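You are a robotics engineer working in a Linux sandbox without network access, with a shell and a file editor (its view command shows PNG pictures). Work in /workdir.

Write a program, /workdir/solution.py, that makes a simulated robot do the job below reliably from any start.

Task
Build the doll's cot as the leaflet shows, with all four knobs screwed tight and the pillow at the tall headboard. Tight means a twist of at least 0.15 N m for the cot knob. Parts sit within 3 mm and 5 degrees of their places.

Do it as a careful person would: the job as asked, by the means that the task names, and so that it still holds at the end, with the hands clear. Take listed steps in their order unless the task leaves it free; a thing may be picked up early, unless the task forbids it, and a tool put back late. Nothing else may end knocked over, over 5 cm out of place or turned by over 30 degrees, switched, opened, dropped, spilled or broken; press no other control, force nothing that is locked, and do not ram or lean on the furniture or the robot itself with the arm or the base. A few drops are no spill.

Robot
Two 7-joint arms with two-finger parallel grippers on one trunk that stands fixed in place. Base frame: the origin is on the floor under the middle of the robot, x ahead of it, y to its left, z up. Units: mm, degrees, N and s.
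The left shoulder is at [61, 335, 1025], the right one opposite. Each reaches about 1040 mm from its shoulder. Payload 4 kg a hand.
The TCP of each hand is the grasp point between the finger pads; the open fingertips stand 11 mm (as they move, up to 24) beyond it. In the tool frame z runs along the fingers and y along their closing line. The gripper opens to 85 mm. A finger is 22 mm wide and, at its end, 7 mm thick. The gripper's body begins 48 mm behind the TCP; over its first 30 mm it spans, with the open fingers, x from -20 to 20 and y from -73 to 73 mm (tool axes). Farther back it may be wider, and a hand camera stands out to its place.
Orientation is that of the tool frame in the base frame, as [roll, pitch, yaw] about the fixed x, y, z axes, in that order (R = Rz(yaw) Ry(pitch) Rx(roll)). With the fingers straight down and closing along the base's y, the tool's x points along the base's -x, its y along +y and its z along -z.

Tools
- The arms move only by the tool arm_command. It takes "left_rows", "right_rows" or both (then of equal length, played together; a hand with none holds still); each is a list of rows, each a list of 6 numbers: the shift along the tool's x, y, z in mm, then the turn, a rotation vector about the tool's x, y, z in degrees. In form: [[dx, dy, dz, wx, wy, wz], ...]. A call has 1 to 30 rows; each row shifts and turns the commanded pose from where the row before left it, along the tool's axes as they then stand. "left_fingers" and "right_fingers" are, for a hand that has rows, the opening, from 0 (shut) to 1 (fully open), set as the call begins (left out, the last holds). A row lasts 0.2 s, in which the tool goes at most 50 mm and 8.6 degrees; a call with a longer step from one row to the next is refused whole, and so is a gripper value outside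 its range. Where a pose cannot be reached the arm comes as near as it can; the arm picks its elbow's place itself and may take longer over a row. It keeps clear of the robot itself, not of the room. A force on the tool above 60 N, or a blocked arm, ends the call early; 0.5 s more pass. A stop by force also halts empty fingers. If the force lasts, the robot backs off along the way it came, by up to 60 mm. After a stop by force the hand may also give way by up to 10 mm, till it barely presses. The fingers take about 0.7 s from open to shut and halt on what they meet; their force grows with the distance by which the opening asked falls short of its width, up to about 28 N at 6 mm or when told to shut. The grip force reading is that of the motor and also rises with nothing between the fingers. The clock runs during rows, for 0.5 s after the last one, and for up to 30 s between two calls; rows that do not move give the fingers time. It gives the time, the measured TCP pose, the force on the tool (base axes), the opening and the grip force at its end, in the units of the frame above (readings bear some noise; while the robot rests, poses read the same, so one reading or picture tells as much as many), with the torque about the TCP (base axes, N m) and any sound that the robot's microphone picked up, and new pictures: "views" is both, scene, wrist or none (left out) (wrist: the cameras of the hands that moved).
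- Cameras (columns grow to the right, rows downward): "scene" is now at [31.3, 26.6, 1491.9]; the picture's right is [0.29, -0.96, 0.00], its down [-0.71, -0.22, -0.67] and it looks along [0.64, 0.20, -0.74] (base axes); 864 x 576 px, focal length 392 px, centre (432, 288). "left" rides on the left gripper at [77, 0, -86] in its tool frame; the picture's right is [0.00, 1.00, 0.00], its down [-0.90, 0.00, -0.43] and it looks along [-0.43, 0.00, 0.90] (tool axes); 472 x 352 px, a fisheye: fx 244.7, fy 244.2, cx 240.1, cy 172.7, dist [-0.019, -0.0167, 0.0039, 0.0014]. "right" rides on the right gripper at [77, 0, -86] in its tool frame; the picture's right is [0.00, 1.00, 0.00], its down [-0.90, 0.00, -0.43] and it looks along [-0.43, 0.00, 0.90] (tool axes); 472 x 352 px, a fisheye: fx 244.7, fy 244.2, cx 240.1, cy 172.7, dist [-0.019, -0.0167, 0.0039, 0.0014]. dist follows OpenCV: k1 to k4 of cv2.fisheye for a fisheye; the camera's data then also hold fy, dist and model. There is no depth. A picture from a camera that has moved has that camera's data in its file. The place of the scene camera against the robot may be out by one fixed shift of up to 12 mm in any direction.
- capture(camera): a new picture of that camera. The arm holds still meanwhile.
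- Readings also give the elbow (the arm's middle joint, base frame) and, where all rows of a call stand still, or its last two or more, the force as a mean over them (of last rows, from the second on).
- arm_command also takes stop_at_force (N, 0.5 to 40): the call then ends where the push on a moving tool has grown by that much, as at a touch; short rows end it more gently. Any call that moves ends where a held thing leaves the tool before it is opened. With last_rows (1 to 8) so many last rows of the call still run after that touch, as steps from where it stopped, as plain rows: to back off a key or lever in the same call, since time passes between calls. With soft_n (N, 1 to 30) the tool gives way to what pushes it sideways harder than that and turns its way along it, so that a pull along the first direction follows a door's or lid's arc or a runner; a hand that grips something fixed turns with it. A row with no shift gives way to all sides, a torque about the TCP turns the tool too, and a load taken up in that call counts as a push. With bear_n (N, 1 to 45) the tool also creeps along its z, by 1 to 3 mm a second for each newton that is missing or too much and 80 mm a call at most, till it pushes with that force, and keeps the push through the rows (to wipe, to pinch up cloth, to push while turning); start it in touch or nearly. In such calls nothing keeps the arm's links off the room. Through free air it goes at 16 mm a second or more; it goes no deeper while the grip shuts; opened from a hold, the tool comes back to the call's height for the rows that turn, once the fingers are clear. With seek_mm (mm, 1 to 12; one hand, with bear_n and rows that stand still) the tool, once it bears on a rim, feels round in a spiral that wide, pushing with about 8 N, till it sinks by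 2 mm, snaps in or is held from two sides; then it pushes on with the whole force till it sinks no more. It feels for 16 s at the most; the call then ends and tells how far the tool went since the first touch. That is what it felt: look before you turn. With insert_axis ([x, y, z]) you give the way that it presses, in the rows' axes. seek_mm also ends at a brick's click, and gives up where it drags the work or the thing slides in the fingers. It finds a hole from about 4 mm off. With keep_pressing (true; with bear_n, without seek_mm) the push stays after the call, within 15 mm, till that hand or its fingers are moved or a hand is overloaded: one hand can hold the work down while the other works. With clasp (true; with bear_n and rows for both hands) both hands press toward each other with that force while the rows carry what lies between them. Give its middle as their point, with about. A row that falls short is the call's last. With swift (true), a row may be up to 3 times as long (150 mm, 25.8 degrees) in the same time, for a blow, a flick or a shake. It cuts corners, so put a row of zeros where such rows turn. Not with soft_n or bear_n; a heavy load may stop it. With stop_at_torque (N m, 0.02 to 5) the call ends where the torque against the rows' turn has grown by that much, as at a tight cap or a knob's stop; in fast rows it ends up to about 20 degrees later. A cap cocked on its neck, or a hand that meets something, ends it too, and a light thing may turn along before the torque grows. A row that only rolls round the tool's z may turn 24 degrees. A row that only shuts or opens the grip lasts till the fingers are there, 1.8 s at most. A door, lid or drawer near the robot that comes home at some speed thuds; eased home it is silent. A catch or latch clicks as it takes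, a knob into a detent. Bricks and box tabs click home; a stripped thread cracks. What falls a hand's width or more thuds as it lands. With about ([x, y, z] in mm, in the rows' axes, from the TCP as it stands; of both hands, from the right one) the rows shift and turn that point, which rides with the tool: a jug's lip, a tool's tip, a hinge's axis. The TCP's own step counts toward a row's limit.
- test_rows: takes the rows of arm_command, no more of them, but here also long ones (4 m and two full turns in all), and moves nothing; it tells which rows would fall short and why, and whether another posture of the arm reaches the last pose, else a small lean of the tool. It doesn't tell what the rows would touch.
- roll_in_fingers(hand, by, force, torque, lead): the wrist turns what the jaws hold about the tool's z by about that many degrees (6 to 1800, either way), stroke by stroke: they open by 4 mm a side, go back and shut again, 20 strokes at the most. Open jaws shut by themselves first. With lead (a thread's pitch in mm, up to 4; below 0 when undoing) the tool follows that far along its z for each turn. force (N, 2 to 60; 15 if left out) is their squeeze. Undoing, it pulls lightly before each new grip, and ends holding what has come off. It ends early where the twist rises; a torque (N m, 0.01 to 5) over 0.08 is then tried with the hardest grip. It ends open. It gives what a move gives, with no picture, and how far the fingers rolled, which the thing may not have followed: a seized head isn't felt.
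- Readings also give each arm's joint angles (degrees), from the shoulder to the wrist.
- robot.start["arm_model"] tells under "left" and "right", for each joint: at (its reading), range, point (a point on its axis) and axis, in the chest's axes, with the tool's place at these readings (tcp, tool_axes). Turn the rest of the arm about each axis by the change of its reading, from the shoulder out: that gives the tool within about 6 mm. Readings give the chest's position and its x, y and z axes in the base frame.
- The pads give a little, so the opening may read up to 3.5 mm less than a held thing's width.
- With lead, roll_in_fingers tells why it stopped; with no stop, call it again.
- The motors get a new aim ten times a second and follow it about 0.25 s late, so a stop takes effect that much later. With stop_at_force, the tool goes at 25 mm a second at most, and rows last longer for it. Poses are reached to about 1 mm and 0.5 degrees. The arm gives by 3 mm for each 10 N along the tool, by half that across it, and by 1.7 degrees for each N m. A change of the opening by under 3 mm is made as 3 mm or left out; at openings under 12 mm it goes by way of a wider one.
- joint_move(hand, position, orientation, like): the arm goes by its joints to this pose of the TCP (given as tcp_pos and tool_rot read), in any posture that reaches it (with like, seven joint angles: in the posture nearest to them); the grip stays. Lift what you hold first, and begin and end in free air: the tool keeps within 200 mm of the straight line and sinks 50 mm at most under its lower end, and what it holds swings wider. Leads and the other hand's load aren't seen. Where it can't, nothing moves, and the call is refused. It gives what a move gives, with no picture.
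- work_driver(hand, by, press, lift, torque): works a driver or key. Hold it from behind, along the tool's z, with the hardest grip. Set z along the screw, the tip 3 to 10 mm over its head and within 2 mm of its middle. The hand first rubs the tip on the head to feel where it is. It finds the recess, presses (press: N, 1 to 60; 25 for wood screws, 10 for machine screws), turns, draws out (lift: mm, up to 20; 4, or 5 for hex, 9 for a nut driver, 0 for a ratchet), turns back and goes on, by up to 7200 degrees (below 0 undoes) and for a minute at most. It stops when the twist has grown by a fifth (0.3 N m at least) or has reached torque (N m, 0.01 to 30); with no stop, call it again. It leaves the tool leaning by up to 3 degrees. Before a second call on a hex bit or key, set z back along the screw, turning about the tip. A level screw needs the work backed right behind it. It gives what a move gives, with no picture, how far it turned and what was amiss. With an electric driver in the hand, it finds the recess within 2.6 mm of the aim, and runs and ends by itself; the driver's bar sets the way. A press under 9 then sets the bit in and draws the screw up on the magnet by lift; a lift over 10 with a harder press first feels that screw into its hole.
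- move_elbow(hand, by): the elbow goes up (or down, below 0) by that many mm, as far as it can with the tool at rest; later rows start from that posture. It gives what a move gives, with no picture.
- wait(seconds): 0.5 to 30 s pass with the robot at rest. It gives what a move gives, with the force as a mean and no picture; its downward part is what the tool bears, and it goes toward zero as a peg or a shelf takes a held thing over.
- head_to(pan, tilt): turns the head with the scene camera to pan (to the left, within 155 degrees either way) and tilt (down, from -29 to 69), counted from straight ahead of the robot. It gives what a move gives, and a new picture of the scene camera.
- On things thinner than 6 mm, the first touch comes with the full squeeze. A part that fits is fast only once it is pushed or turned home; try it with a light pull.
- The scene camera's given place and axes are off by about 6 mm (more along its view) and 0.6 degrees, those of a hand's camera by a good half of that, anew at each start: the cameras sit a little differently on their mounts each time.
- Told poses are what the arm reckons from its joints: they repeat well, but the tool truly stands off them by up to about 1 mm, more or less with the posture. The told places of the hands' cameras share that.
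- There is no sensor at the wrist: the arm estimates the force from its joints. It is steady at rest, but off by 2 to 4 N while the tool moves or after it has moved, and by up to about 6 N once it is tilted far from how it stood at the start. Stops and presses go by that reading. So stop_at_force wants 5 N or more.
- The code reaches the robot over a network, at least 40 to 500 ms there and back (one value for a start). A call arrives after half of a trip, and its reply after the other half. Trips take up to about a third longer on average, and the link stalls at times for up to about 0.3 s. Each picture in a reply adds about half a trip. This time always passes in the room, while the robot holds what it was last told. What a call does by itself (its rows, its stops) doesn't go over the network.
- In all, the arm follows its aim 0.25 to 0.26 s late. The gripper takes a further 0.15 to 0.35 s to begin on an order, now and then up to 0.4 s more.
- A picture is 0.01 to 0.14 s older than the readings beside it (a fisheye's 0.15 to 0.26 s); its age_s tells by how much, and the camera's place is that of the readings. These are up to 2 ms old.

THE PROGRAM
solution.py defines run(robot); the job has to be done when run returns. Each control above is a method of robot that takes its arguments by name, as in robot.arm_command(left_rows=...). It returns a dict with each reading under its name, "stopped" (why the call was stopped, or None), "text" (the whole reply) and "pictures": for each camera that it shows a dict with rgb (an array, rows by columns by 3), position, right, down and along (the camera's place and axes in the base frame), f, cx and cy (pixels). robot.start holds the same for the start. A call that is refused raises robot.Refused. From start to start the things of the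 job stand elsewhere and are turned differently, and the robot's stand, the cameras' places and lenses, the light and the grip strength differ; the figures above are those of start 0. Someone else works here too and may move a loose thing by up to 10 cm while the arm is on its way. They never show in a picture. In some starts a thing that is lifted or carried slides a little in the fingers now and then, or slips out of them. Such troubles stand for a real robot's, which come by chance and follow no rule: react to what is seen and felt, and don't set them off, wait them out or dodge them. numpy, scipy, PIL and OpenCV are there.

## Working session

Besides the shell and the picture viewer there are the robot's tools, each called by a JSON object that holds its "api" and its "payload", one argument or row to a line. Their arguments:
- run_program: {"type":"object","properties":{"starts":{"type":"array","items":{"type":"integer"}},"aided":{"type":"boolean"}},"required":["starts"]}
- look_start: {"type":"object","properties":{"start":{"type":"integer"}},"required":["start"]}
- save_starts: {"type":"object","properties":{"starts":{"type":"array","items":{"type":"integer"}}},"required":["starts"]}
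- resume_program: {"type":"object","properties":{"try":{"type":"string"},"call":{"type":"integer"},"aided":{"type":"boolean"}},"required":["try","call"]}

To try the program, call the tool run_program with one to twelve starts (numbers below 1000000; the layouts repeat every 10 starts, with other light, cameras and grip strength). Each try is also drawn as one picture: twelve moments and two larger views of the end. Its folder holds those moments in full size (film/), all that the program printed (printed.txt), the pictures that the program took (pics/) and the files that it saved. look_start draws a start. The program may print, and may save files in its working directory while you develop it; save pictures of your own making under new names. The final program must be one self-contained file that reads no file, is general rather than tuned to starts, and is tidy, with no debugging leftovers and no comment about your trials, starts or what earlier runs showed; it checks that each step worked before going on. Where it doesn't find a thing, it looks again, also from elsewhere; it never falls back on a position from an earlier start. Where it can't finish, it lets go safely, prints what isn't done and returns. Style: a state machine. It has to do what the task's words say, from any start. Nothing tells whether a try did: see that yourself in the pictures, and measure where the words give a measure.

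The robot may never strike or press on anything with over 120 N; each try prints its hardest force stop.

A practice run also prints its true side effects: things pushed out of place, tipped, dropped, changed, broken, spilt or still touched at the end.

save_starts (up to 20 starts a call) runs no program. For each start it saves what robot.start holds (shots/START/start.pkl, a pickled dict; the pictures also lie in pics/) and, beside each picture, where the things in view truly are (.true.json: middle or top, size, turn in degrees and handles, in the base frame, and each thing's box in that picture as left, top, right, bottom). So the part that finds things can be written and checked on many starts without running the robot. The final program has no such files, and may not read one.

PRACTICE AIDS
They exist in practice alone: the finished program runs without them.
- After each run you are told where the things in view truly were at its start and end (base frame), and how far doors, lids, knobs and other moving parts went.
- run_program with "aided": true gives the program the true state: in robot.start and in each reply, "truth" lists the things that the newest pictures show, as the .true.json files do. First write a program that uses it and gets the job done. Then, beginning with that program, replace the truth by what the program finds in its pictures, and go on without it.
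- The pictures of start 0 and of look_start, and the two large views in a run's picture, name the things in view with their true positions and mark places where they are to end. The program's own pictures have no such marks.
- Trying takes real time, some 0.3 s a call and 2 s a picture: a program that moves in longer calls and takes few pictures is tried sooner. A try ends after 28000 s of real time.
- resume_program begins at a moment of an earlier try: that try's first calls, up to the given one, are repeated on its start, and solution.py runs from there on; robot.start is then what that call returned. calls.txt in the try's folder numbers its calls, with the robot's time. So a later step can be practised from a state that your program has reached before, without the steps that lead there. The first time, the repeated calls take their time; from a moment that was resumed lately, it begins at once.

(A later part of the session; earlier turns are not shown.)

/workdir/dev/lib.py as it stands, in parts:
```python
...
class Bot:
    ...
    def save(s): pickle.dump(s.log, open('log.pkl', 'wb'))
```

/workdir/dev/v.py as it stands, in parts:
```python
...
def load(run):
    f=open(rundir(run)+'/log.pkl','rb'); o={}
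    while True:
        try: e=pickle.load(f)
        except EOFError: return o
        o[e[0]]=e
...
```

{"api": "run_program", "payload": {
  "starts": [70,71,72,73,74,75,76,77,78,79]
}}

```text
start 70: the program ran to its end; ended at 2218 s after 976 calls; force stops 0; side effects: none; picture: runs/051_start70/film.png
truly, at the start (base frame, mm): cot base middle [802.0, 255.0, 764.0], turned -98.0 degrees; cot headboard middle [749.0, 549.0, 748.0], turned -168.0 degrees; cot footboard middle [829.0, -23.0, 748.0], turned -147.0 degrees; cot spindle middle [580.0, 565.0, 798.0], turned -90.0 degrees; cot spindle middle [580.0, 525.0, 798.0], turned -90.0 degrees; cot spindle middle [580.0, 485.0, 798.0], turned -90.0 degrees; cot spindle middle [580.0, 445.0, 798.0], turned -90.0 degrees; cot spindle middle [620.0, 565.0, 798.0], turned -90.0 degrees; cot spindle middle [620.0, 525.0, 798.0], turned -90.0 degrees; cot spindle middle [620.0, 485.0, 798.0], turned -90.0 degrees; cot spindle middle [620.0, 445.0, 798.0], turned -90.0 degrees; cot rail middle [554.0, 241.0, 747.0], turned -78.0 degrees; cot rail middle [632.0, 233.0, 747.0], turned 95.0 degrees; cot pillow middle [641.0, -93.0, 751.0], turned -64.0 degrees; cot knob middle [538.0, 73.0, 754.0], turned 165.0 degrees; cot knob middle [556.0, -6.0, 754.0], turned -109.0 degrees
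truly, at the end (base frame, mm): cot base middle [629.0, 266.0, 764.0], turned -90.0 degrees; cot headboard middle [630.0, 144.0, 828.0], turned -90.0 degrees; cot footboard middle [628.0, 388.0, 820.0], turned 91.0 degrees; cot spindle middle [563.0, 338.0, 814.0], turned -89.0 degrees; cot spindle middle [563.0, 242.0, 814.0], turned -90.0 degrees; cot spindle middle [695.0, 338.0, 814.0], turned -90.0 degrees; cot spindle middle [695.0, 242.0, 814.0], turned -89.0 degrees; cot spindle middle [563.0, 290.0, 814.0], turned -89.0 degrees; cot spindle middle [564.0, 194.0, 814.0], turned -89.0 degrees; cot spindle middle [695.0, 290.0, 814.0], turned -90.0 degrees; cot spindle middle [696.0, 194.0, 814.0], turned -90.0 degrees; cot rail middle [695.0, 266.0, 864.0], turned 91.0 degrees; cot rail middle [563.0, 265.0, 864.0], turned -89.0 degrees; cot pillow middle [629.0, 183.0, 799.0], turned -89.0 degrees; cot knob middle [562.0, 387.0, 886.0], turned 31.0 degrees; cot knob middle [694.0, 389.0, 886.0], turned -139.0 degrees
The cot is built.

start 71: the program ran to its end; ended at 2503 s after 1038 calls; force stops 0; side effects: none; picture: runs/051_start71/film.png
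truly, at the start (base frame, mm): cot base middle [735.0, 249.0, 764.0], turned -91.0 degrees; cot headboard middle [775.0, 521.0, 748.0], turned -176.0 degrees; cot footboard middle [764.0, -11.0, 748.0], turned 153.0 degrees; cot spindle middle [580.0, 565.0, 798.0], turned -90.0 degrees; cot spindle middle [580.0, 525.0, 798.0], turned -90.0 degrees; cot spindle middle [580.0, 485.0, 798.0], turned -90.0 degrees; cot spindle middle [580.0, 445.0, 798.0], turned -90.0 degrees; cot spindle middle [620.0, 565.0, 798.0], turned -90.0 degrees; cot spindle middle [620.0, 525.0, 798.0], turned -90.0 degrees; cot spindle middle [620.0, 485.0, 798.0], turned -90.0 degrees; cot spindle middle [620.0, 445.0, 798.0], turned -90.0 degrees; cot rail middle [575.0, 248.0, 747.0], turned -91.0 degrees; cot rail middle [616.0, 248.0, 747.0], turned -93.0 degrees; cot pillow middle [601.0, -153.0, 751.0], turned 114.0 degrees; cot knob middle [598.0, -7.0, 754.0], turned -113.0 degrees; cot knob middle [535.0, 69.0, 754.0], turned -106.0 degrees
truly, at the end (base frame, mm): cot base middle [624.0, 265.0, 764.0], turned -88.0 degrees; cot headboard middle [628.0, 143.0, 828.0], turned -88.0 degrees; cot footboard middle [619.0, 387.0, 820.0], turned 92.0 degrees; cot spindle middle [555.0, 335.0, 814.0], turned -88.0 degrees; cot spindle middle [558.0, 239.0, 814.0], turned -88.0 degrees; cot spindle middle [687.0, 340.0, 814.0], turned -88.0 degrees; cot spindle middle [691.0, 244.0, 814.0], turned -88.0 degrees; cot spindle middle [557.0, 287.0, 814.0], turned -88.0 degrees; cot spindle middle [560.0, 191.0, 814.0], turned -88.0 degrees; cot spindle middle [688.0, 292.0, 814.0], turned -86.0 degrees; cot spindle middle [692.0, 196.0, 814.0], turned -88.0 degrees; cot rail middle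 [690.0, 267.0, 864.0], turned 92.0 degrees; cot rail middle [558.0, 263.0, 864.0], turned 92.0 degrees; cot pillow middle [626.0, 181.0, 799.0], turned 93.0 degrees; cot knob middle [685.0, 389.0, 886.0], turned -138.0 degrees; cot knob middle [553.0, 384.0, 886.0], turned -80.0 degrees
fetch_rail: the rail is out of the left hand's reach
The cot is built.

start 72: the program ran to its end; ended at 2081 s after 1013 calls; force stops 0; side effects: none; picture: runs/051_start72/film.png
truly, at the start (base frame, mm): cot base middle [734.0, 256.0, 764.0], turned -94.0 degrees; cot headboard middle [771.0, 552.0, 748.0], turned -174.0 degrees; cot footboard middle [893.0, -17.0, 748.0], turned -147.0 degrees; cot spindle middle [580.0, 565.0, 798.0], turned -90.0 degrees; cot spindle middle [580.0, 525.0, 798.0], turned -90.0 degrees; cot spindle middle [580.0, 485.0, 798.0], turned -90.0 degrees; cot spindle middle [580.0, 445.0, 798.0], turned -90.0 degrees; cot spindle middle [620.0, 565.0, 798.0], turned -90.0 degrees; cot spindle middle [620.0, 525.0, 798.0], turned -90.0 degrees; cot spindle middle [620.0, 485.0, 798.0], turned -90.0 degrees; cot spindle middle [620.0, 445.0, 798.0], turned -90.0 degrees; cot rail middle [564.0, 210.0, 747.0], turned -98.0 degrees; cot rail middle [620.0, 250.0, 747.0], turned -90.0 degrees; cot pillow middle [650.0, -159.0, 751.0], turned 13.0 degrees; cot knob middle [635.0, -49.0, 754.0], turned -161.0 degrees; cot knob middle [580.0, 0.0, 754.0], turned -7.0 degrees
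truly, at the end (base frame, mm): cot base middle [621.0, 266.0, 764.0], turned -89.0 degrees; cot headboard middle [623.0, 145.0, 828.0], turned -89.0 degrees; cot footboard middle [618.0, 388.0, 820.0], turned 91.0 degrees; cot spindle middle [554.0, 337.0, 814.0], turned -89.0 degrees; cot spindle middle [555.0, 241.0, 814.0], turned -89.0 degrees; cot spindle middle [685.0, 339.0, 814.0], turned -65.0 degrees; cot spindle middle [687.0, 244.0, 814.0], turned -88.0 degrees; cot spindle middle [555.0, 289.0, 814.0], turned -89.0 degrees; cot spindle middle [556.0, 193.0, 814.0], turned -88.0 degrees; cot spindle middle [686.0, 292.0, 814.0], turned -89.0 degrees; cot spindle middle [688.0, 196.0, 814.0], turned -89.0 degrees; cot rail middle [555.0, 265.0, 864.0], turned 91.0 degrees; cot rail middle [686.0, 268.0, 864.0], turned 91.0 degrees; cot pillow middle [623.0, 182.0, 799.0], turned -87.0 degrees; cot knob middle [557.0, 143.0, 886.0], turned -171.0 degrees; cot knob middle [552.0, 387.0, 886.0], turned -20.0 degrees
The cot is built.

start 73: the program ran to its end; ended at 2197 s after 987 calls; force stops 0; side effects: none; picture: runs/051_start73/film.png
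truly, at the start (base frame, mm): cot base middle [780.0, 239.0, 764.0], turned 2.0 degrees; cot headboard middle [816.0, 544.0, 748.0], turned -172.0 degrees; cot footboard middle [803.0, 3.0, 748.0], turned -152.0 degrees; cot spindle middle [580.0, 565.0, 798.0], turned -90.0 degrees; cot spindle middle [580.0, 525.0, 798.0], turned -90.0 degrees; cot spindle middle [580.0, 485.0, 798.0], turned -90.0 degrees; cot spindle middle [580.0, 445.0, 798.0], turned -90.0 degrees; cot spindle middle [620.0, 565.0, 798.0], turned -90.0 degrees; cot spindle middle [620.0, 525.0, 798.0], turned -90.0 degrees; cot spindle middle [620.0, 485.0, 798.0], turned -90.0 degrees; cot spindle middle [620.0, 445.0, 798.0], turned -90.0 degrees; cot rail middle [545.0, 230.0, 747.0], turned -82.0 degrees; cot rail middle [609.0, 260.0, 747.0], turned -87.0 degrees; cot pillow middle [588.0, -109.0, 751.0], turned -98.0 degrees; cot knob middle [686.0, 117.0, 754.0], turned 94.0 degrees; cot knob middle [569.0, 38.0, 754.0], turned 47.0 degrees
truly, at the end (base frame, mm): cot base middle [619.0, 263.0, 764.0], turned -88.0 degrees; cot headboard middle [623.0, 141.0, 828.0], turned -88.0 degrees; cot footboard middle [615.0, 385.0, 820.0], turned 92.0 degrees; cot spindle middle [551.0, 333.0, 814.0], turned -89.0 degrees; cot spindle middle [554.0, 237.0, 814.0], turned -88.0 degrees; cot spindle middle [683.0, 337.0, 814.0], turned -90.0 degrees; cot spindle middle [686.0, 241.0, 814.0], turned -89.0 degrees; cot spindle middle [552.0, 285.0, 814.0], turned -89.0 degrees; cot spindle middle [555.0, 189.0, 814.0], turned -90.0 degrees; cot spindle middle [684.0, 289.0, 814.0], turned -89.0 degrees; cot spindle middle [687.0, 193.0, 814.0], turned -89.0 degrees; cot rail middle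 [685.0, 264.0, 864.0], turned 92.0 degrees; cot rail middle [553.0, 260.0, 864.0], turned 92.0 degrees; cot pillow middle [621.0, 178.0, 799.0], turned -88.0 degrees; cot knob middle [681.0, 387.0, 886.0], turned 13.0 degrees; cot knob middle [549.0, 383.0, 886.0], turned 98.0 degrees
The cot is built.

start 74: the program ran to its end; ended at 2535 s after 1061 calls; force stops 0; side effects: none; picture: runs/051_start74/film.png
truly, at the start (base frame, mm): cot base middle [762.0, 248.0, 764.0], turned 72.0 degrees; cot headboard middle [780.0, 531.0, 748.0], turned 176.0 degrees; cot footboard middle [830.0, -10.0, 748.0], turned -178.0 degrees; cot spindle middle [580.0, 565.0, 798.0], turned -90.0 degrees; cot spindle middle [580.0, 525.0, 798.0], turned -90.0 degrees; cot spindle middle [580.0, 485.0, 798.0], turned -90.0 degrees; cot spindle middle [580.0, 445.0, 798.0], turned -90.0 degrees; cot spindle middle [620.0, 565.0, 798.0], turned -90.0 degrees; cot spindle middle [620.0, 525.0, 798.0], turned -90.0 degrees; cot spindle middle [620.0, 485.0, 798.0], turned -90.0 degrees; cot spindle middle [620.0, 445.0, 798.0], turned -90.0 degrees; cot rail middle [554.0, 271.0, 747.0], turned -78.0 degrees; cot rail middle [620.0, 250.0, 747.0], turned -90.0 degrees; cot pillow middle [574.0, -70.0, 751.0], turned 100.0 degrees; cot knob middle [565.0, 71.0, 754.0], turned -98.0 degrees; cot knob middle [614.0, 37.0, 754.0], turned -172.0 degrees
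truly, at the end (base frame, mm): cot base middle [623.0, 266.0, 764.0], turned 92.0 degrees; cot headboard middle [627.0, 144.0, 828.0], turned -88.0 degrees; cot footboard middle [618.0, 388.0, 820.0], turned 92.0 degrees; cot spindle middle [554.0, 336.0, 814.0], turned -88.0 degrees; cot spindle middle [558.0, 240.0, 814.0], turned -63.0 degrees; cot spindle middle [686.0, 340.0, 814.0], turned -88.0 degrees; cot spindle middle [690.0, 244.0, 814.0], turned -88.0 degrees; cot spindle middle [556.0, 288.0, 814.0], turned -89.0 degrees; cot spindle middle [559.0, 192.0, 814.0], turned -70.0 degrees; cot spindle middle [688.0, 292.0, 814.0], turned -87.0 degrees; cot spindle middle [691.0, 196.0, 814.0], turned -88.0 degrees; cot rail middle [557.0, 264.0, 864.0], turned 92.0 degrees; cot rail middle [689.0, 268.0, 864.0], turned 92.0 degrees; cot pillow middle [625.0, 183.0, 799.0], turned 92.0 degrees; cot knob middle [552.0, 386.0, 886.0], turned -73.0 degrees; cot knob middle [561.0, 142.0, 886.0], turned -172.0 degrees
fetch_board: the left hand was stopped: stopped in row 2 (left hand): the held thing left the tool; the commanded pose is now the measured one
fetch_knob: the grip does not hold
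The cot is built.

start 75: the program ran to its end; ended at 2116 s after 1016 calls; force stops 0; side effects: none; picture: runs/051_start75/film.png
truly, at the start (base frame, mm): cot base middle [776.0, 226.0, 764.0], turned -87.0 degrees; cot headboard middle [776.0, 521.0, 748.0], turned 159.0 degrees; cot footboard middle [737.0, -38.0, 748.0], turned -161.0 degrees; cot spindle middle [580.0, 565.0, 798.0], turned -90.0 degrees; cot spindle middle [580.0, 525.0, 798.0], turned -90.0 degrees; cot spindle middle [580.0, 485.0, 798.0], turned -90.0 degrees; cot spindle middle [580.0, 445.0, 798.0], turned -90.0 degrees; cot spindle middle [620.0, 565.0, 798.0], turned -90.0 degrees; cot spindle middle [620.0, 525.0, 798.0], turned -90.0 degrees; cot spindle middle [620.0, 485.0, 798.0], turned -90.0 degrees; cot spindle middle [620.0, 445.0, 798.0], turned -90.0 degrees; cot rail middle [531.0, 296.0, 747.0], turned -91.0 degrees; cot rail middle [651.0, 307.0, 747.0], turned -92.0 degrees; cot pillow middle [585.0, -81.0, 751.0], turned 114.0 degrees; cot knob middle [566.0, 80.0, 754.0], turned -162.0 degrees; cot knob middle [543.0, 4.0, 754.0], turned 177.0 degrees
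truly, at the end (base frame, mm): cot base middle [630.0, 264.0, 764.0], turned -90.0 degrees; cot headboard middle [629.0, 142.0, 828.0], turned -91.0 degrees; cot footboard middle [631.0, 386.0, 820.0], turned 90.0 degrees; cot spindle middle [565.0, 337.0, 814.0], turned -90.0 degrees; cot spindle middle [564.0, 241.0, 814.0], turned -90.0 degrees; cot spindle middle [697.0, 336.0, 814.0], turned -90.0 degrees; cot spindle middle [696.0, 239.0, 814.0], turned -90.0 degrees; cot spindle middle [564.0, 289.0, 814.0], turned -91.0 degrees; cot spindle middle [563.0, 193.0, 814.0], turned -91.0 degrees; cot spindle middle [696.0, 287.0, 814.0], turned -90.0 degrees; cot spindle middle [696.0, 192.0, 814.0], turned -90.0 degrees; cot rail middle [564.0, 265.0, 864.0], turned 89.0 degrees; cot rail middle [696.0, 263.0, 864.0], turned -90.0 degrees; cot pillow middle [629.0, 181.0, 799.0], turned 90.0 degrees; cot knob middle [565.0, 386.0, 886.0], turned -156.0 degrees; cot knob middle [697.0, 386.0, 886.0], turned 165.0 degrees
The cot is built.

start 76: the program ran to its end; ended at 2120 s after 1018 calls; force stops 0; side effects: none; picture: runs/051_start76/film.png
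truly, at the start (base frame, mm): cot base middle [779.0, 288.0, 764.0], turned 2.0 degrees; cot headboard middle [736.0, 548.0, 748.0], turned 168.0 degrees; cot footboard middle [809.0, -13.0, 748.0], turned -162.0 degrees; cot spindle middle [580.0, 565.0, 798.0], turned -90.0 degrees; cot spindle middle [580.0, 525.0, 798.0], turned -90.0 degrees; cot spindle middle [580.0, 485.0, 798.0], turned -90.0 degrees; cot spindle middle [580.0, 445.0, 798.0], turned -90.0 degrees; cot spindle middle [620.0, 565.0, 798.0], turned -90.0 degrees; cot spindle middle [620.0, 525.0, 798.0], turned -90.0 degrees; cot spindle middle [620.0, 485.0, 798.0], turned -90.0 degrees; cot spindle middle [620.0, 445.0, 798.0], turned -90.0 degrees; cot rail middle [533.0, 266.0, 747.0], turned -91.0 degrees; cot rail middle [599.0, 286.0, 747.0], turned -82.0 degrees; cot pillow middle [644.0, -87.0, 751.0], turned -179.0 degrees; cot knob middle [616.0, 0.0, 754.0], turned -24.0 degrees; cot knob middle [542.0, 33.0, 754.0], turned -62.0 degrees
truly, at the end (base frame, mm): cot base middle [619.0, 264.0, 764.0], turned -88.0 degrees; cot headboard middle [623.0, 142.0, 828.0], turned -88.0 degrees; cot footboard middle [615.0, 386.0, 820.0], turned 92.0 degrees; cot spindle middle [551.0, 334.0, 814.0], turned -88.0 degrees; cot spindle middle [554.0, 238.0, 814.0], turned -88.0 degrees; cot spindle middle [682.0, 338.0, 814.0], turned -88.0 degrees; cot spindle middle [685.0, 242.0, 814.0], turned -65.0 degrees; cot spindle middle [552.0, 286.0, 814.0], turned -88.0 degrees; cot spindle middle [555.0, 190.0, 814.0], turned -88.0 degrees; cot spindle middle [684.0, 290.0, 814.0], turned -89.0 degrees; cot spindle middle [687.0, 194.0, 814.0], turned -106.0 degrees; cot rail middle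 [685.0, 265.0, 864.0], turned 92.0 degrees; cot rail middle [553.0, 262.0, 864.0], turned 92.0 degrees; cot pillow middle [621.0, 180.0, 799.0], turned -88.0 degrees; cot knob middle [689.0, 144.0, 886.0], turned -27.0 degrees; cot knob middle [549.0, 383.0, 886.0], turned -77.0 degrees
The cot is built.

start 77: the program ran to its end; ended at 2064 s after 997 calls; force stops 0; side effects: none; picture: runs/051_start77/film.png
truly, at the start (base frame, mm): cot base middle [807.0, 230.0, 764.0], turned 98.0 degrees; cot headboard middle [752.0, 539.0, 748.0], turned -165.0 degrees; cot footboard middle [823.0, -25.0, 748.0], turned -154.0 degrees; cot spindle middle [580.0, 565.0, 798.0], turned -90.0 degrees; cot spindle middle [580.0, 525.0, 798.0], turned -90.0 degrees; cot spindle middle [580.0, 485.0, 798.0], turned -90.0 degrees; cot spindle middle [580.0, 445.0, 798.0], turned -90.0 degrees; cot spindle middle [620.0, 565.0, 798.0], turned -90.0 degrees; cot spindle middle [620.0, 525.0, 798.0], turned -90.0 degrees; cot spindle middle [620.0, 485.0, 798.0], turned -90.0 degrees; cot spindle middle [620.0, 445.0, 798.0], turned -90.0 degrees; cot rail middle [535.0, 215.0, 747.0], turned -89.0 degrees; cot rail middle [577.0, 261.0, 747.0], turned -93.0 degrees; cot pillow middle [652.0, -94.0, 751.0], turned 44.0 degrees; cot knob middle [643.0, 18.0, 754.0], turned -72.0 degrees; cot knob middle [572.0, -35.0, 754.0], turned -175.0 degrees
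truly, at the end (base frame, mm): cot base middle [626.0, 264.0, 764.0], turned 91.0 degrees; cot headboard middle [628.0, 142.0, 828.0], turned -89.0 degrees; cot footboard middle [622.0, 386.0, 820.0], turned 91.0 degrees; cot spindle middle [558.0, 335.0, 814.0], turned -88.0 degrees; cot spindle middle [560.0, 239.0, 814.0], turned -89.0 degrees; cot spindle middle [690.0, 338.0, 814.0], turned -89.0 degrees; cot spindle middle [692.0, 242.0, 814.0], turned -88.0 degrees; cot spindle middle [559.0, 287.0, 814.0], turned -89.0 degrees; cot spindle middle [561.0, 191.0, 814.0], turned -88.0 degrees; cot spindle middle [691.0, 290.0, 814.0], turned -89.0 degrees; cot spindle middle [694.0, 194.0, 814.0], turned -89.0 degrees; cot rail middle [692.0, 266.0, 864.0], turned 92.0 degrees; cot rail middle [559.0, 263.0, 864.0], turned 92.0 degrees; cot pillow middle [627.0, 181.0, 799.0], turned 92.0 degrees; cot knob middle [562.0, 141.0, 886.0], turned -78.0 degrees; cot knob middle [688.0, 388.0, 886.0], turned -180.0 degrees
The cot is built.

start 78: the program ran to its end; ended at 2095 s after 990 calls; force stops 0; side effects: none; picture: runs/051_start78/film.png
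truly, at the start (base frame, mm): cot base middle [789.0, 234.0, 764.0], turned 0.0 degrees; cot headboard middle [765.0, 527.0, 748.0], turned -150.0 degrees; cot footboard middle [818.0, 42.0, 748.0], turned -159.0 degrees; cot spindle middle [580.0, 565.0, 798.0], turned -90.0 degrees; cot spindle middle [580.0, 525.0, 798.0], turned -90.0 degrees; cot spindle middle [580.0, 485.0, 798.0], turned -90.0 degrees; cot spindle middle [580.0, 445.0, 798.0], turned -90.0 degrees; cot spindle middle [620.0, 565.0, 798.0], turned -90.0 degrees; cot spindle middle [620.0, 525.0, 798.0], turned -90.0 degrees; cot spindle middle [620.0, 485.0, 798.0], turned -90.0 degrees; cot spindle middle [620.0, 445.0, 798.0], turned -90.0 degrees; cot rail middle [563.0, 265.0, 747.0], turned 95.0 degrees; cot rail middle [609.0, 224.0, 747.0], turned -91.0 degrees; cot pillow middle [600.0, -58.0, 751.0], turned -93.0 degrees; cot knob middle [589.0, 0.0, 754.0], turned -66.0 degrees; cot knob middle [650.0, 121.0, 754.0], turned 167.0 degrees
truly, at the end (base frame, mm): cot base middle [621.0, 265.0, 764.0], turned -88.0 degrees; cot headboard middle [625.0, 143.0, 828.0], turned -88.0 degrees; cot footboard middle [617.0, 387.0, 820.0], turned 92.0 degrees; cot spindle middle [554.0, 335.0, 814.0], turned -88.0 degrees; cot spindle middle [557.0, 239.0, 814.0], turned -88.0 degrees; cot spindle middle [686.0, 339.0, 814.0], turned -88.0 degrees; cot spindle middle [688.0, 243.0, 814.0], turned -88.0 degrees; cot spindle middle [555.0, 287.0, 814.0], turned -88.0 degrees; cot spindle middle [558.0, 191.0, 814.0], turned -88.0 degrees; cot spindle middle [687.0, 291.0, 814.0], turned -88.0 degrees; cot spindle middle [690.0, 195.0, 814.0], turned -88.0 degrees; cot rail middle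 [555.0, 263.0, 864.0], turned -88.0 degrees; cot rail middle [687.0, 266.0, 864.0], turned 92.0 degrees; cot pillow middle [623.0, 180.0, 799.0], turned -87.0 degrees; cot knob middle [559.0, 141.0, 886.0], turned -21.0 degrees; cot knob middle [551.0, 385.0, 886.0], turned 128.0 degrees
The cot is built.

start 79: the program ran to its end; ended at 2084 s after 810 calls; force stops 0; side effects: none; picture: runs/051_start79/film.png
truly, at the start (base frame, mm): cot base middle [739.0, 268.0, 764.0], turned -89.0 degrees; cot headboard middle [811.0, 508.0, 748.0], turned -171.0 degrees; cot footboard middle [826.0, -28.0, 748.0], turned -177.0 degrees; cot spindle middle [580.0, 565.0, 798.0], turned -90.0 degrees; cot spindle middle [580.0, 525.0, 798.0], turned -90.0 degrees; cot spindle middle [580.0, 485.0, 798.0], turned -90.0 degrees; cot spindle middle [580.0, 445.0, 798.0], turned -90.0 degrees; cot spindle middle [620.0, 565.0, 798.0], turned -90.0 degrees; cot spindle middle [620.0, 525.0, 798.0], turned -90.0 degrees; cot spindle middle [620.0, 485.0, 798.0], turned -90.0 degrees; cot spindle middle [620.0, 445.0, 798.0], turned -90.0 degrees; cot rail middle [550.0, 258.0, 747.0], turned -81.0 degrees; cot rail middle [632.0, 143.0, 747.0], turned -90.0 degrees; cot pillow middle [564.0, -94.0, 751.0], turned 42.0 degrees; cot knob middle [550.0, 63.0, 754.0], turned -166.0 degrees; cot knob middle [689.0, -53.0, 754.0], turned -93.0 degrees
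truly, at the end (base frame, mm): cot base middle [621.0, 266.0, 764.0], turned -89.0 degrees; cot headboard middle [623.0, 144.0, 828.0], turned -89.0 degrees; cot footboard middle [618.0, 388.0, 820.0], turned 91.0 degrees; cot spindle middle [553.0, 336.0, 814.0], turned -89.0 degrees; cot spindle middle [555.0, 240.0, 814.0], turned -89.0 degrees; cot spindle middle [685.0, 339.0, 814.0], turned -89.0 degrees; cot spindle middle [756.0, 244.0, 746.0], turned -63.0 degrees; cot spindle middle [554.0, 288.0, 814.0], turned -89.0 degrees; cot spindle middle [557.0, 192.0, 814.0], turned -89.0 degrees; cot spindle middle [686.0, 291.0, 814.0], turned -102.0 degrees; cot spindle middle [688.0, 195.0, 814.0], turned -89.0 degrees; cot rail middle [723.0, 329.0, 755.0], turned 99.0 degrees; cot rail middle [590.0, 10.0, 747.0], turned -180.0 degrees; cot pillow middle [564.0, -94.0, 751.0], turned 42.0 degrees; cot knob middle [550.0, 63.0, 754.0], turned -166.0 degrees; cot knob middle [689.0, -53.0, 754.0], turned -93.0 degrees
set_rail: the rail does not go into its place
set_rail: the rail does not go into its place
set_rail: the rail does not go into its place
set_rail: the cot does not stay where it was seen
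set_rail: the cot does not stay where it was seen
set_rail: the cot does not stay where it was seen
set_rail: the cot does not stay where it was seen
set_rail: the cot does not stay where it was seen
set_rail: the cot does not stay where it was seen
set_rail: the cot does not stay where it was seen
set_rail: the cot does not stay where it was seen
Not done: rails (1), knobs (4), pillow (1)
```

```bash
cd /workdir
cp final_solution.py old/final_051.py; ls runs/051_start79 runs/051_start79/pics | head -150; cat runs/051_start79/printed.txt
```

```text
runs/051_start79:
calls.txt
film
film.png
pics
printed.txt
solution.py

runs/051_start79/pics:
000_left.json
000_left.png
000_right.json
000_right.png
000_scene.json
000_scene.png
005_left.json
005_left.png
009_right.json
009_right.png
011_right.json
011_right.png
014_right.json
014_right.png
017_right.json
017_right.png
022_left.json
022_left.png
025_left.json
025_left.png
028_left.json
028_left.png
030_left.json
030_left.png
035_right.json
035_right.png
039_left.json
039_left.png
043_left.json
043_left.png
059_left.json
059_left.png
063_left.json
063_left.png
084_right.json
084_right.png
094_right.json
094_right.png
104_right.json
104_right.png
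109_left.json
109_left.png
112_left.json
112_left.png
126_left.json
126_left.png
134_left.json
134_left.png
143_left.json
143_left.png
146_left.json
146_left.png
154_left.json
154_left.png
162_left.json
162_left.png
170_left.json
170_left.png
175_right.json
175_right.png
180_left.json
180_left.png
197_right.json
197_right.png
206_left.json
206_left.png
218_left.json
218_left.png
222_left.json
222_left.png
234_left.json
234_left.png
242_left.json
242_left.png
245_left.json
245_left.png
257_left.json
257_left.png
271_left.json
271_left.png
275_left.json
275_left.png
287_left.json
287_left.png
300_left.json
300_left.png
304_left.json
304_left.png
315_left.json
315_left.png
322_left.json
322_left.png
325_left.json
325_left.png
337_left.json
337_left.png
348_left.json
348_left.png
352_left.json
352_left.png
359_left.json
359_left.png
371_left.json
371_left.png
375_left.json
375_left.png
386_left.json
386_left.png
396_left.json
396_left.png
399_left.json
399_left.png
410_left.json
410_left.png
419_left.json
419_left.png
422_left.json
422_left.png
495_left.json
495_left.png
498_left.json
498_left.png
569_left.json
569_left.png
572_left.json
572_left.png
643_left.json
643_left.png
646_left.json
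646_left.png
706_left.json
706_left.png
717_left.json
717_left.png
719_left.json
719_left.png
721_left.json
721_left.png
723_left.json
723_left.png
725_left.json
set_rail: the rail does not go into its place
set_rail: the rail does not go into its place
set_rail: the rail does not go into its place
set_rail: the cot does not stay where it was seen
set_rail: the cot does not stay where it was seen
set_rail: the cot does not stay where it was seen
set_rail: the cot does not stay where it was seen
set_rail: the cot does not stay where it was seen
set_rail: the cot does not stay where it was seen
set_rail: the cot does not stay where it was seen
set_rail: the cot does not stay where it was seen
Not done: rails (1), knobs (4), pillow (1)
```

View /workdir/runs/051_start79/film.png

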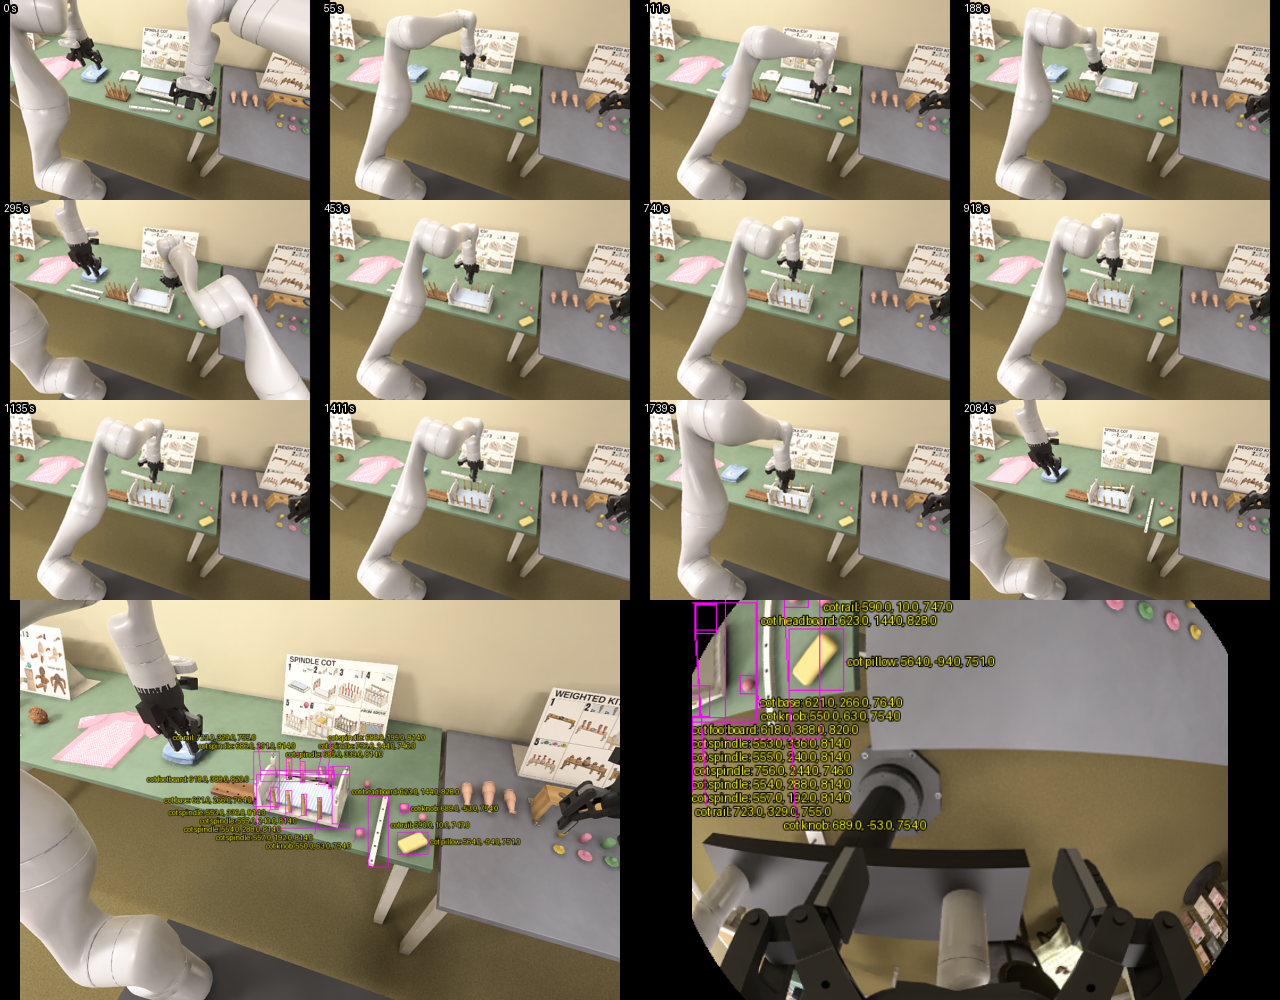

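```bash
cd /workdir && python - <<'EOF'
from PIL import Image, ImageDraw
ns=[419,422,495,498,569,572,643,646,717]
W,H=472,352
im=Image.new('RGB',(W*3,H*3))
for i,n in enumerate(ns):
    p=Image.open(f'runs/051_start79/pics/{n:03d}_left.png').convert('RGB')
    ImageDraw.Draw(p).text((5,5),str(n),fill=(255,0,0))
    im.paste(p,(W*(i%3),H*(i//3)))
im.save('pics/m.png')
EOF
sed -n '415,500p' runs/051_start79/calls.txt | awk '{printf "%s:%s ", $1,$2}'; echo; sed -n '640,720p' runs/051_start79/calls.txt | awk '{printf "%s:%s ", $1,$2}'; cat runs/051_start79/pics/422_left.json
```

```text
415:826.0 416:828.1 417:834.8 418:836.7 419:843.4 420:845.1 421:852.0 422:854.0 423:860.7 424:862.5 425:869.2 426:871.1 427:877.8 428:879.6 429:886.4 430:888.6 431:895.3 432:897.3 433:904.0 434:906.0 435:912.7 436:914.7 437:916.2 438:917.8 439:919.2 440:920.9 441:921.8 442:922.7 443:924.0 444:927.9 445:928.8 446:930.4 447:931.5 448:932.6 449:933.7 450:934.8 451:935.9 452:938.3 453:945.0 454:946.9 455:953.5 456:955.6 457:962.3 458:964.4 459:971.0 460:973.0 461:979.6 462:981.5 463:988.2 464:990.1 465:996.8 466:998.8 467:1005.5 468:1007.5 469:1014.2 470:1016.1 471:1022.8 472:1024.7 473:1031.4 474:1033.5 475:1040.2 476:1042.2 477:1048.8 478:1050.8 479:1057.5 480:1059.4 481:1066.1 482:1068.0 483:1074.7 484:1076.7 485:1083.4 486:1085.3 487:1092.0 488:1094.0 489:1100.7 490:1102.8 491:1109.5 492:1111.4 493:1118.2 494:1120.0 495:1126.7 496:1128.6 497:1135.3 498:1137.4 499:1144.2 500:1146.0 
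640:1669.6 641:1673.3 642:1674.2 643:1675.4 644:1676.5 645:1677.6 646:1678.7 647:1681.6 648:1682.7 649:1684.2 650:1686.0 651:1687.7 652:1691.2 653:1692.1 654:1696.0 655:1696.9 656:1701.8 657:1702.8 658:1706.7 659:1707.6 660:1712.5 661:1713.5 662:1717.4 663:1718.2 664:1723.2 665:1724.1 666:1728.0 667:1728.9 668:1731.7 669:1733.2 670:1734.5 671:1738.3 672:1739.2 673:1743.1 674:1744.0 675:1749.0 676:1749.9 677:1753.8 678:1754.7 679:1759.8 680:1760.7 681:1764.6 682:1765.5 683:1770.4 684:1771.3 685:1775.3 686:1776.2 687:1778.9 688:1780.4 689:1781.7 690:1785.4 691:1786.3 692:1790.2 693:1791.1 694:1796.2 695:1797.1 696:1801.0 697:1801.9 698:1806.8 699:1807.7 700:1811.6 701:1812.5 702:1817.6 703:1818.5 704:1822.4 705:1823.3 706:1826.0 707:1827.5 708:1828.8 709:1832.5 710:1833.4 711:1837.3 712:1838.2 713:1843.2 714:1844.0 715:1847.9 716:1848.9 717:1854.0 718:1854.8 719:1858.7 720:1859.6 {"position": [685.8, 350.5, 981.8], "right": [0.9999, 0.0117, 0.0049], "down": [0.0085, -0.9069, 0.4213], "along": [0.0092, -0.4212, -0.9069], "f": 244.7, "cx": 240.1, "cy": 172.7, "fy": 244.2, "dist": [-0.019, -0.0167, 0.0039, 0.0014], "model": "fisheye", "age_s": 0.197}
```

View /workdir/pics/m.png

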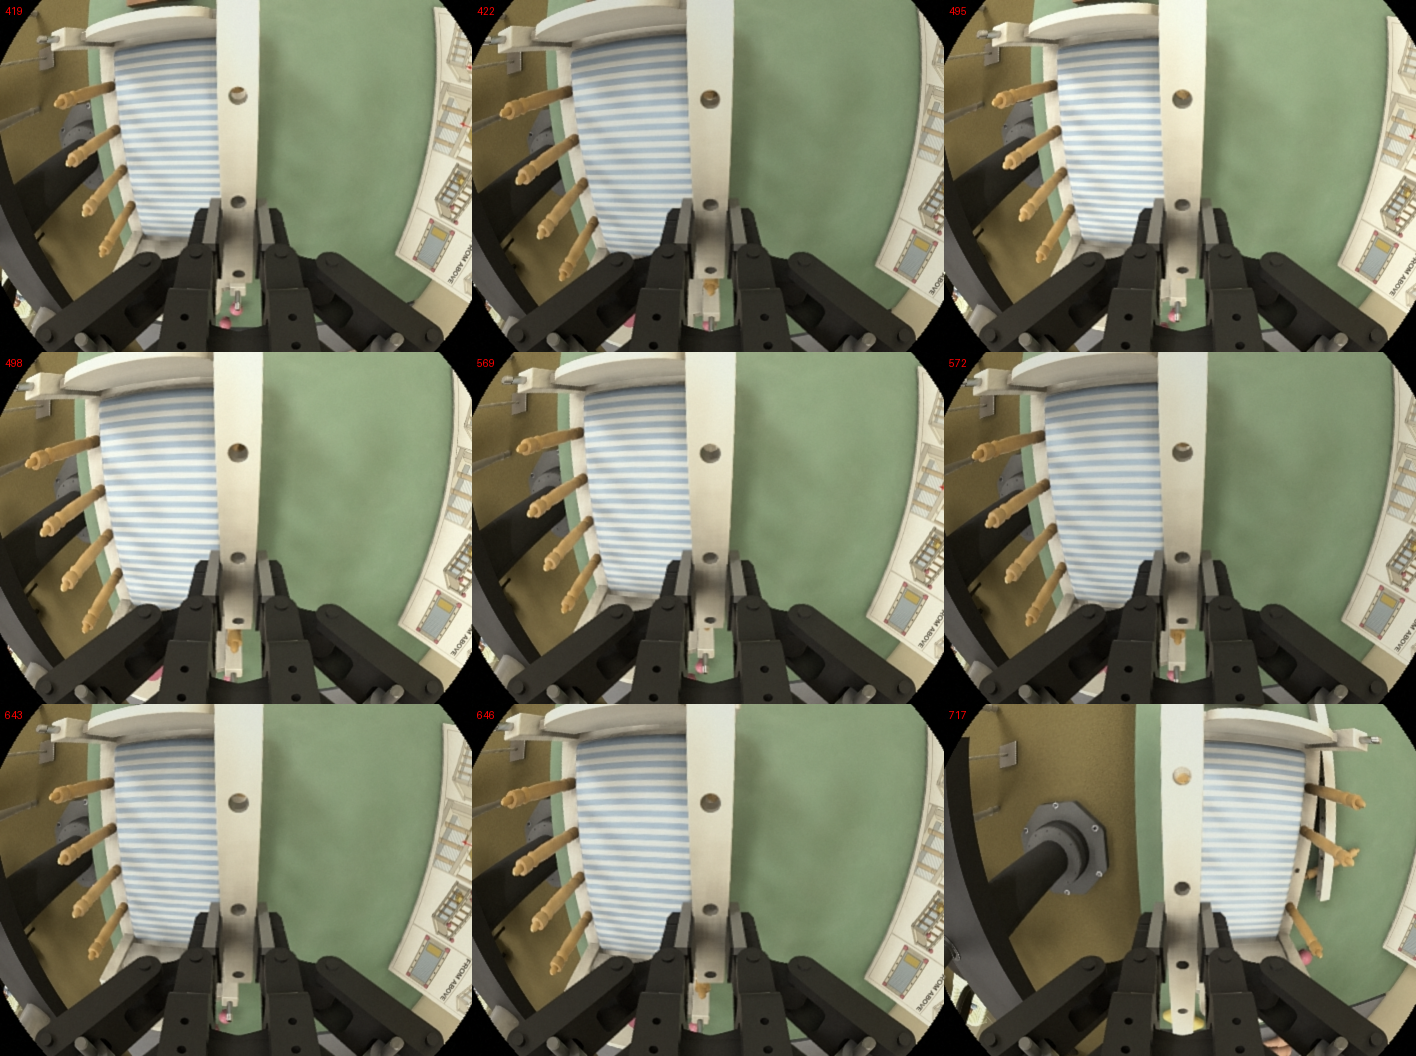

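```bash
cd /workdir && python - <<'EOF'
from PIL import Image, ImageDraw
import glob,json
ns=['030_left','035_right','039_left','043_left','059_left','063_left','399_left','410_left','706_left']
W,H=472,352
im=Image.new('RGB',(W*3,H*3))
for i,n in enumerate(ns):
    p=Image.open(f'runs/051_start79/pics/{n}.png').convert('RGB')
    pos=json.load(open(f'runs/051_start79/pics/{n}.json'))['position']
    ImageDraw.Draw(p).text((5,5),n+' '+str(pos),fill=(255,0,0))
    im.paste(p,(W*(i%3),H*(i//3)))
im.save('pics/m.png')
EOF
grep -h "truly, at the start" -r runs/*_start9*/ runs/*_start[1-6]9/ 2>/dev/null | head -3; python - <<'EOF'
import json,glob
for s in (9,19):
    for f in glob.glob(f'/workdir/shots/{s}/**/*scene*.true.json',recursive=True):
        for t in json.load(open(f)) if isinstance(json.load(open(f)),list) else json.load(open(f)).get('things',[]):
            if 'rail' in t['name'] and 'cot' in t['name']: print(s,t)
EOF
```

```text
9 {'name': 'cot rail', 'centre': [550.0, 258.0, 747.0], 'size': [262.0, 16.0, 15.0], 'yaw': -81.0, 'tilt': 0, 'foot_top_z': [740.0, 755.0], 'box': [339, 304, 443, 321]}
9 {'name': 'cot rail', 'centre': [632.0, 143.0, 747.0], 'size': [262.0, 16.0, 15.0], 'yaw': -90.0, 'tilt': 0, 'foot_top_z': [740.0, 755.0], 'box': [394, 284, 494, 311]}
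19 {'name': 'cot rail', 'centre': [550.0, 258.0, 747.0], 'size': [262.0, 16.0, 15.0], 'yaw': -81.0, 'tilt': 0, 'foot_top_z': [740.0, 755.0], 'box': [321, 308, 447, 326]}
19 {'name': 'cot rail', 'centre': [632.0, 143.0, 747.0], 'size': [262.0, 16.0, 15.0], 'yaw': -90.0, 'tilt': 0, 'foot_top_z': [740.0, 755.0], 'box': [387, 282, 508, 314]}
```

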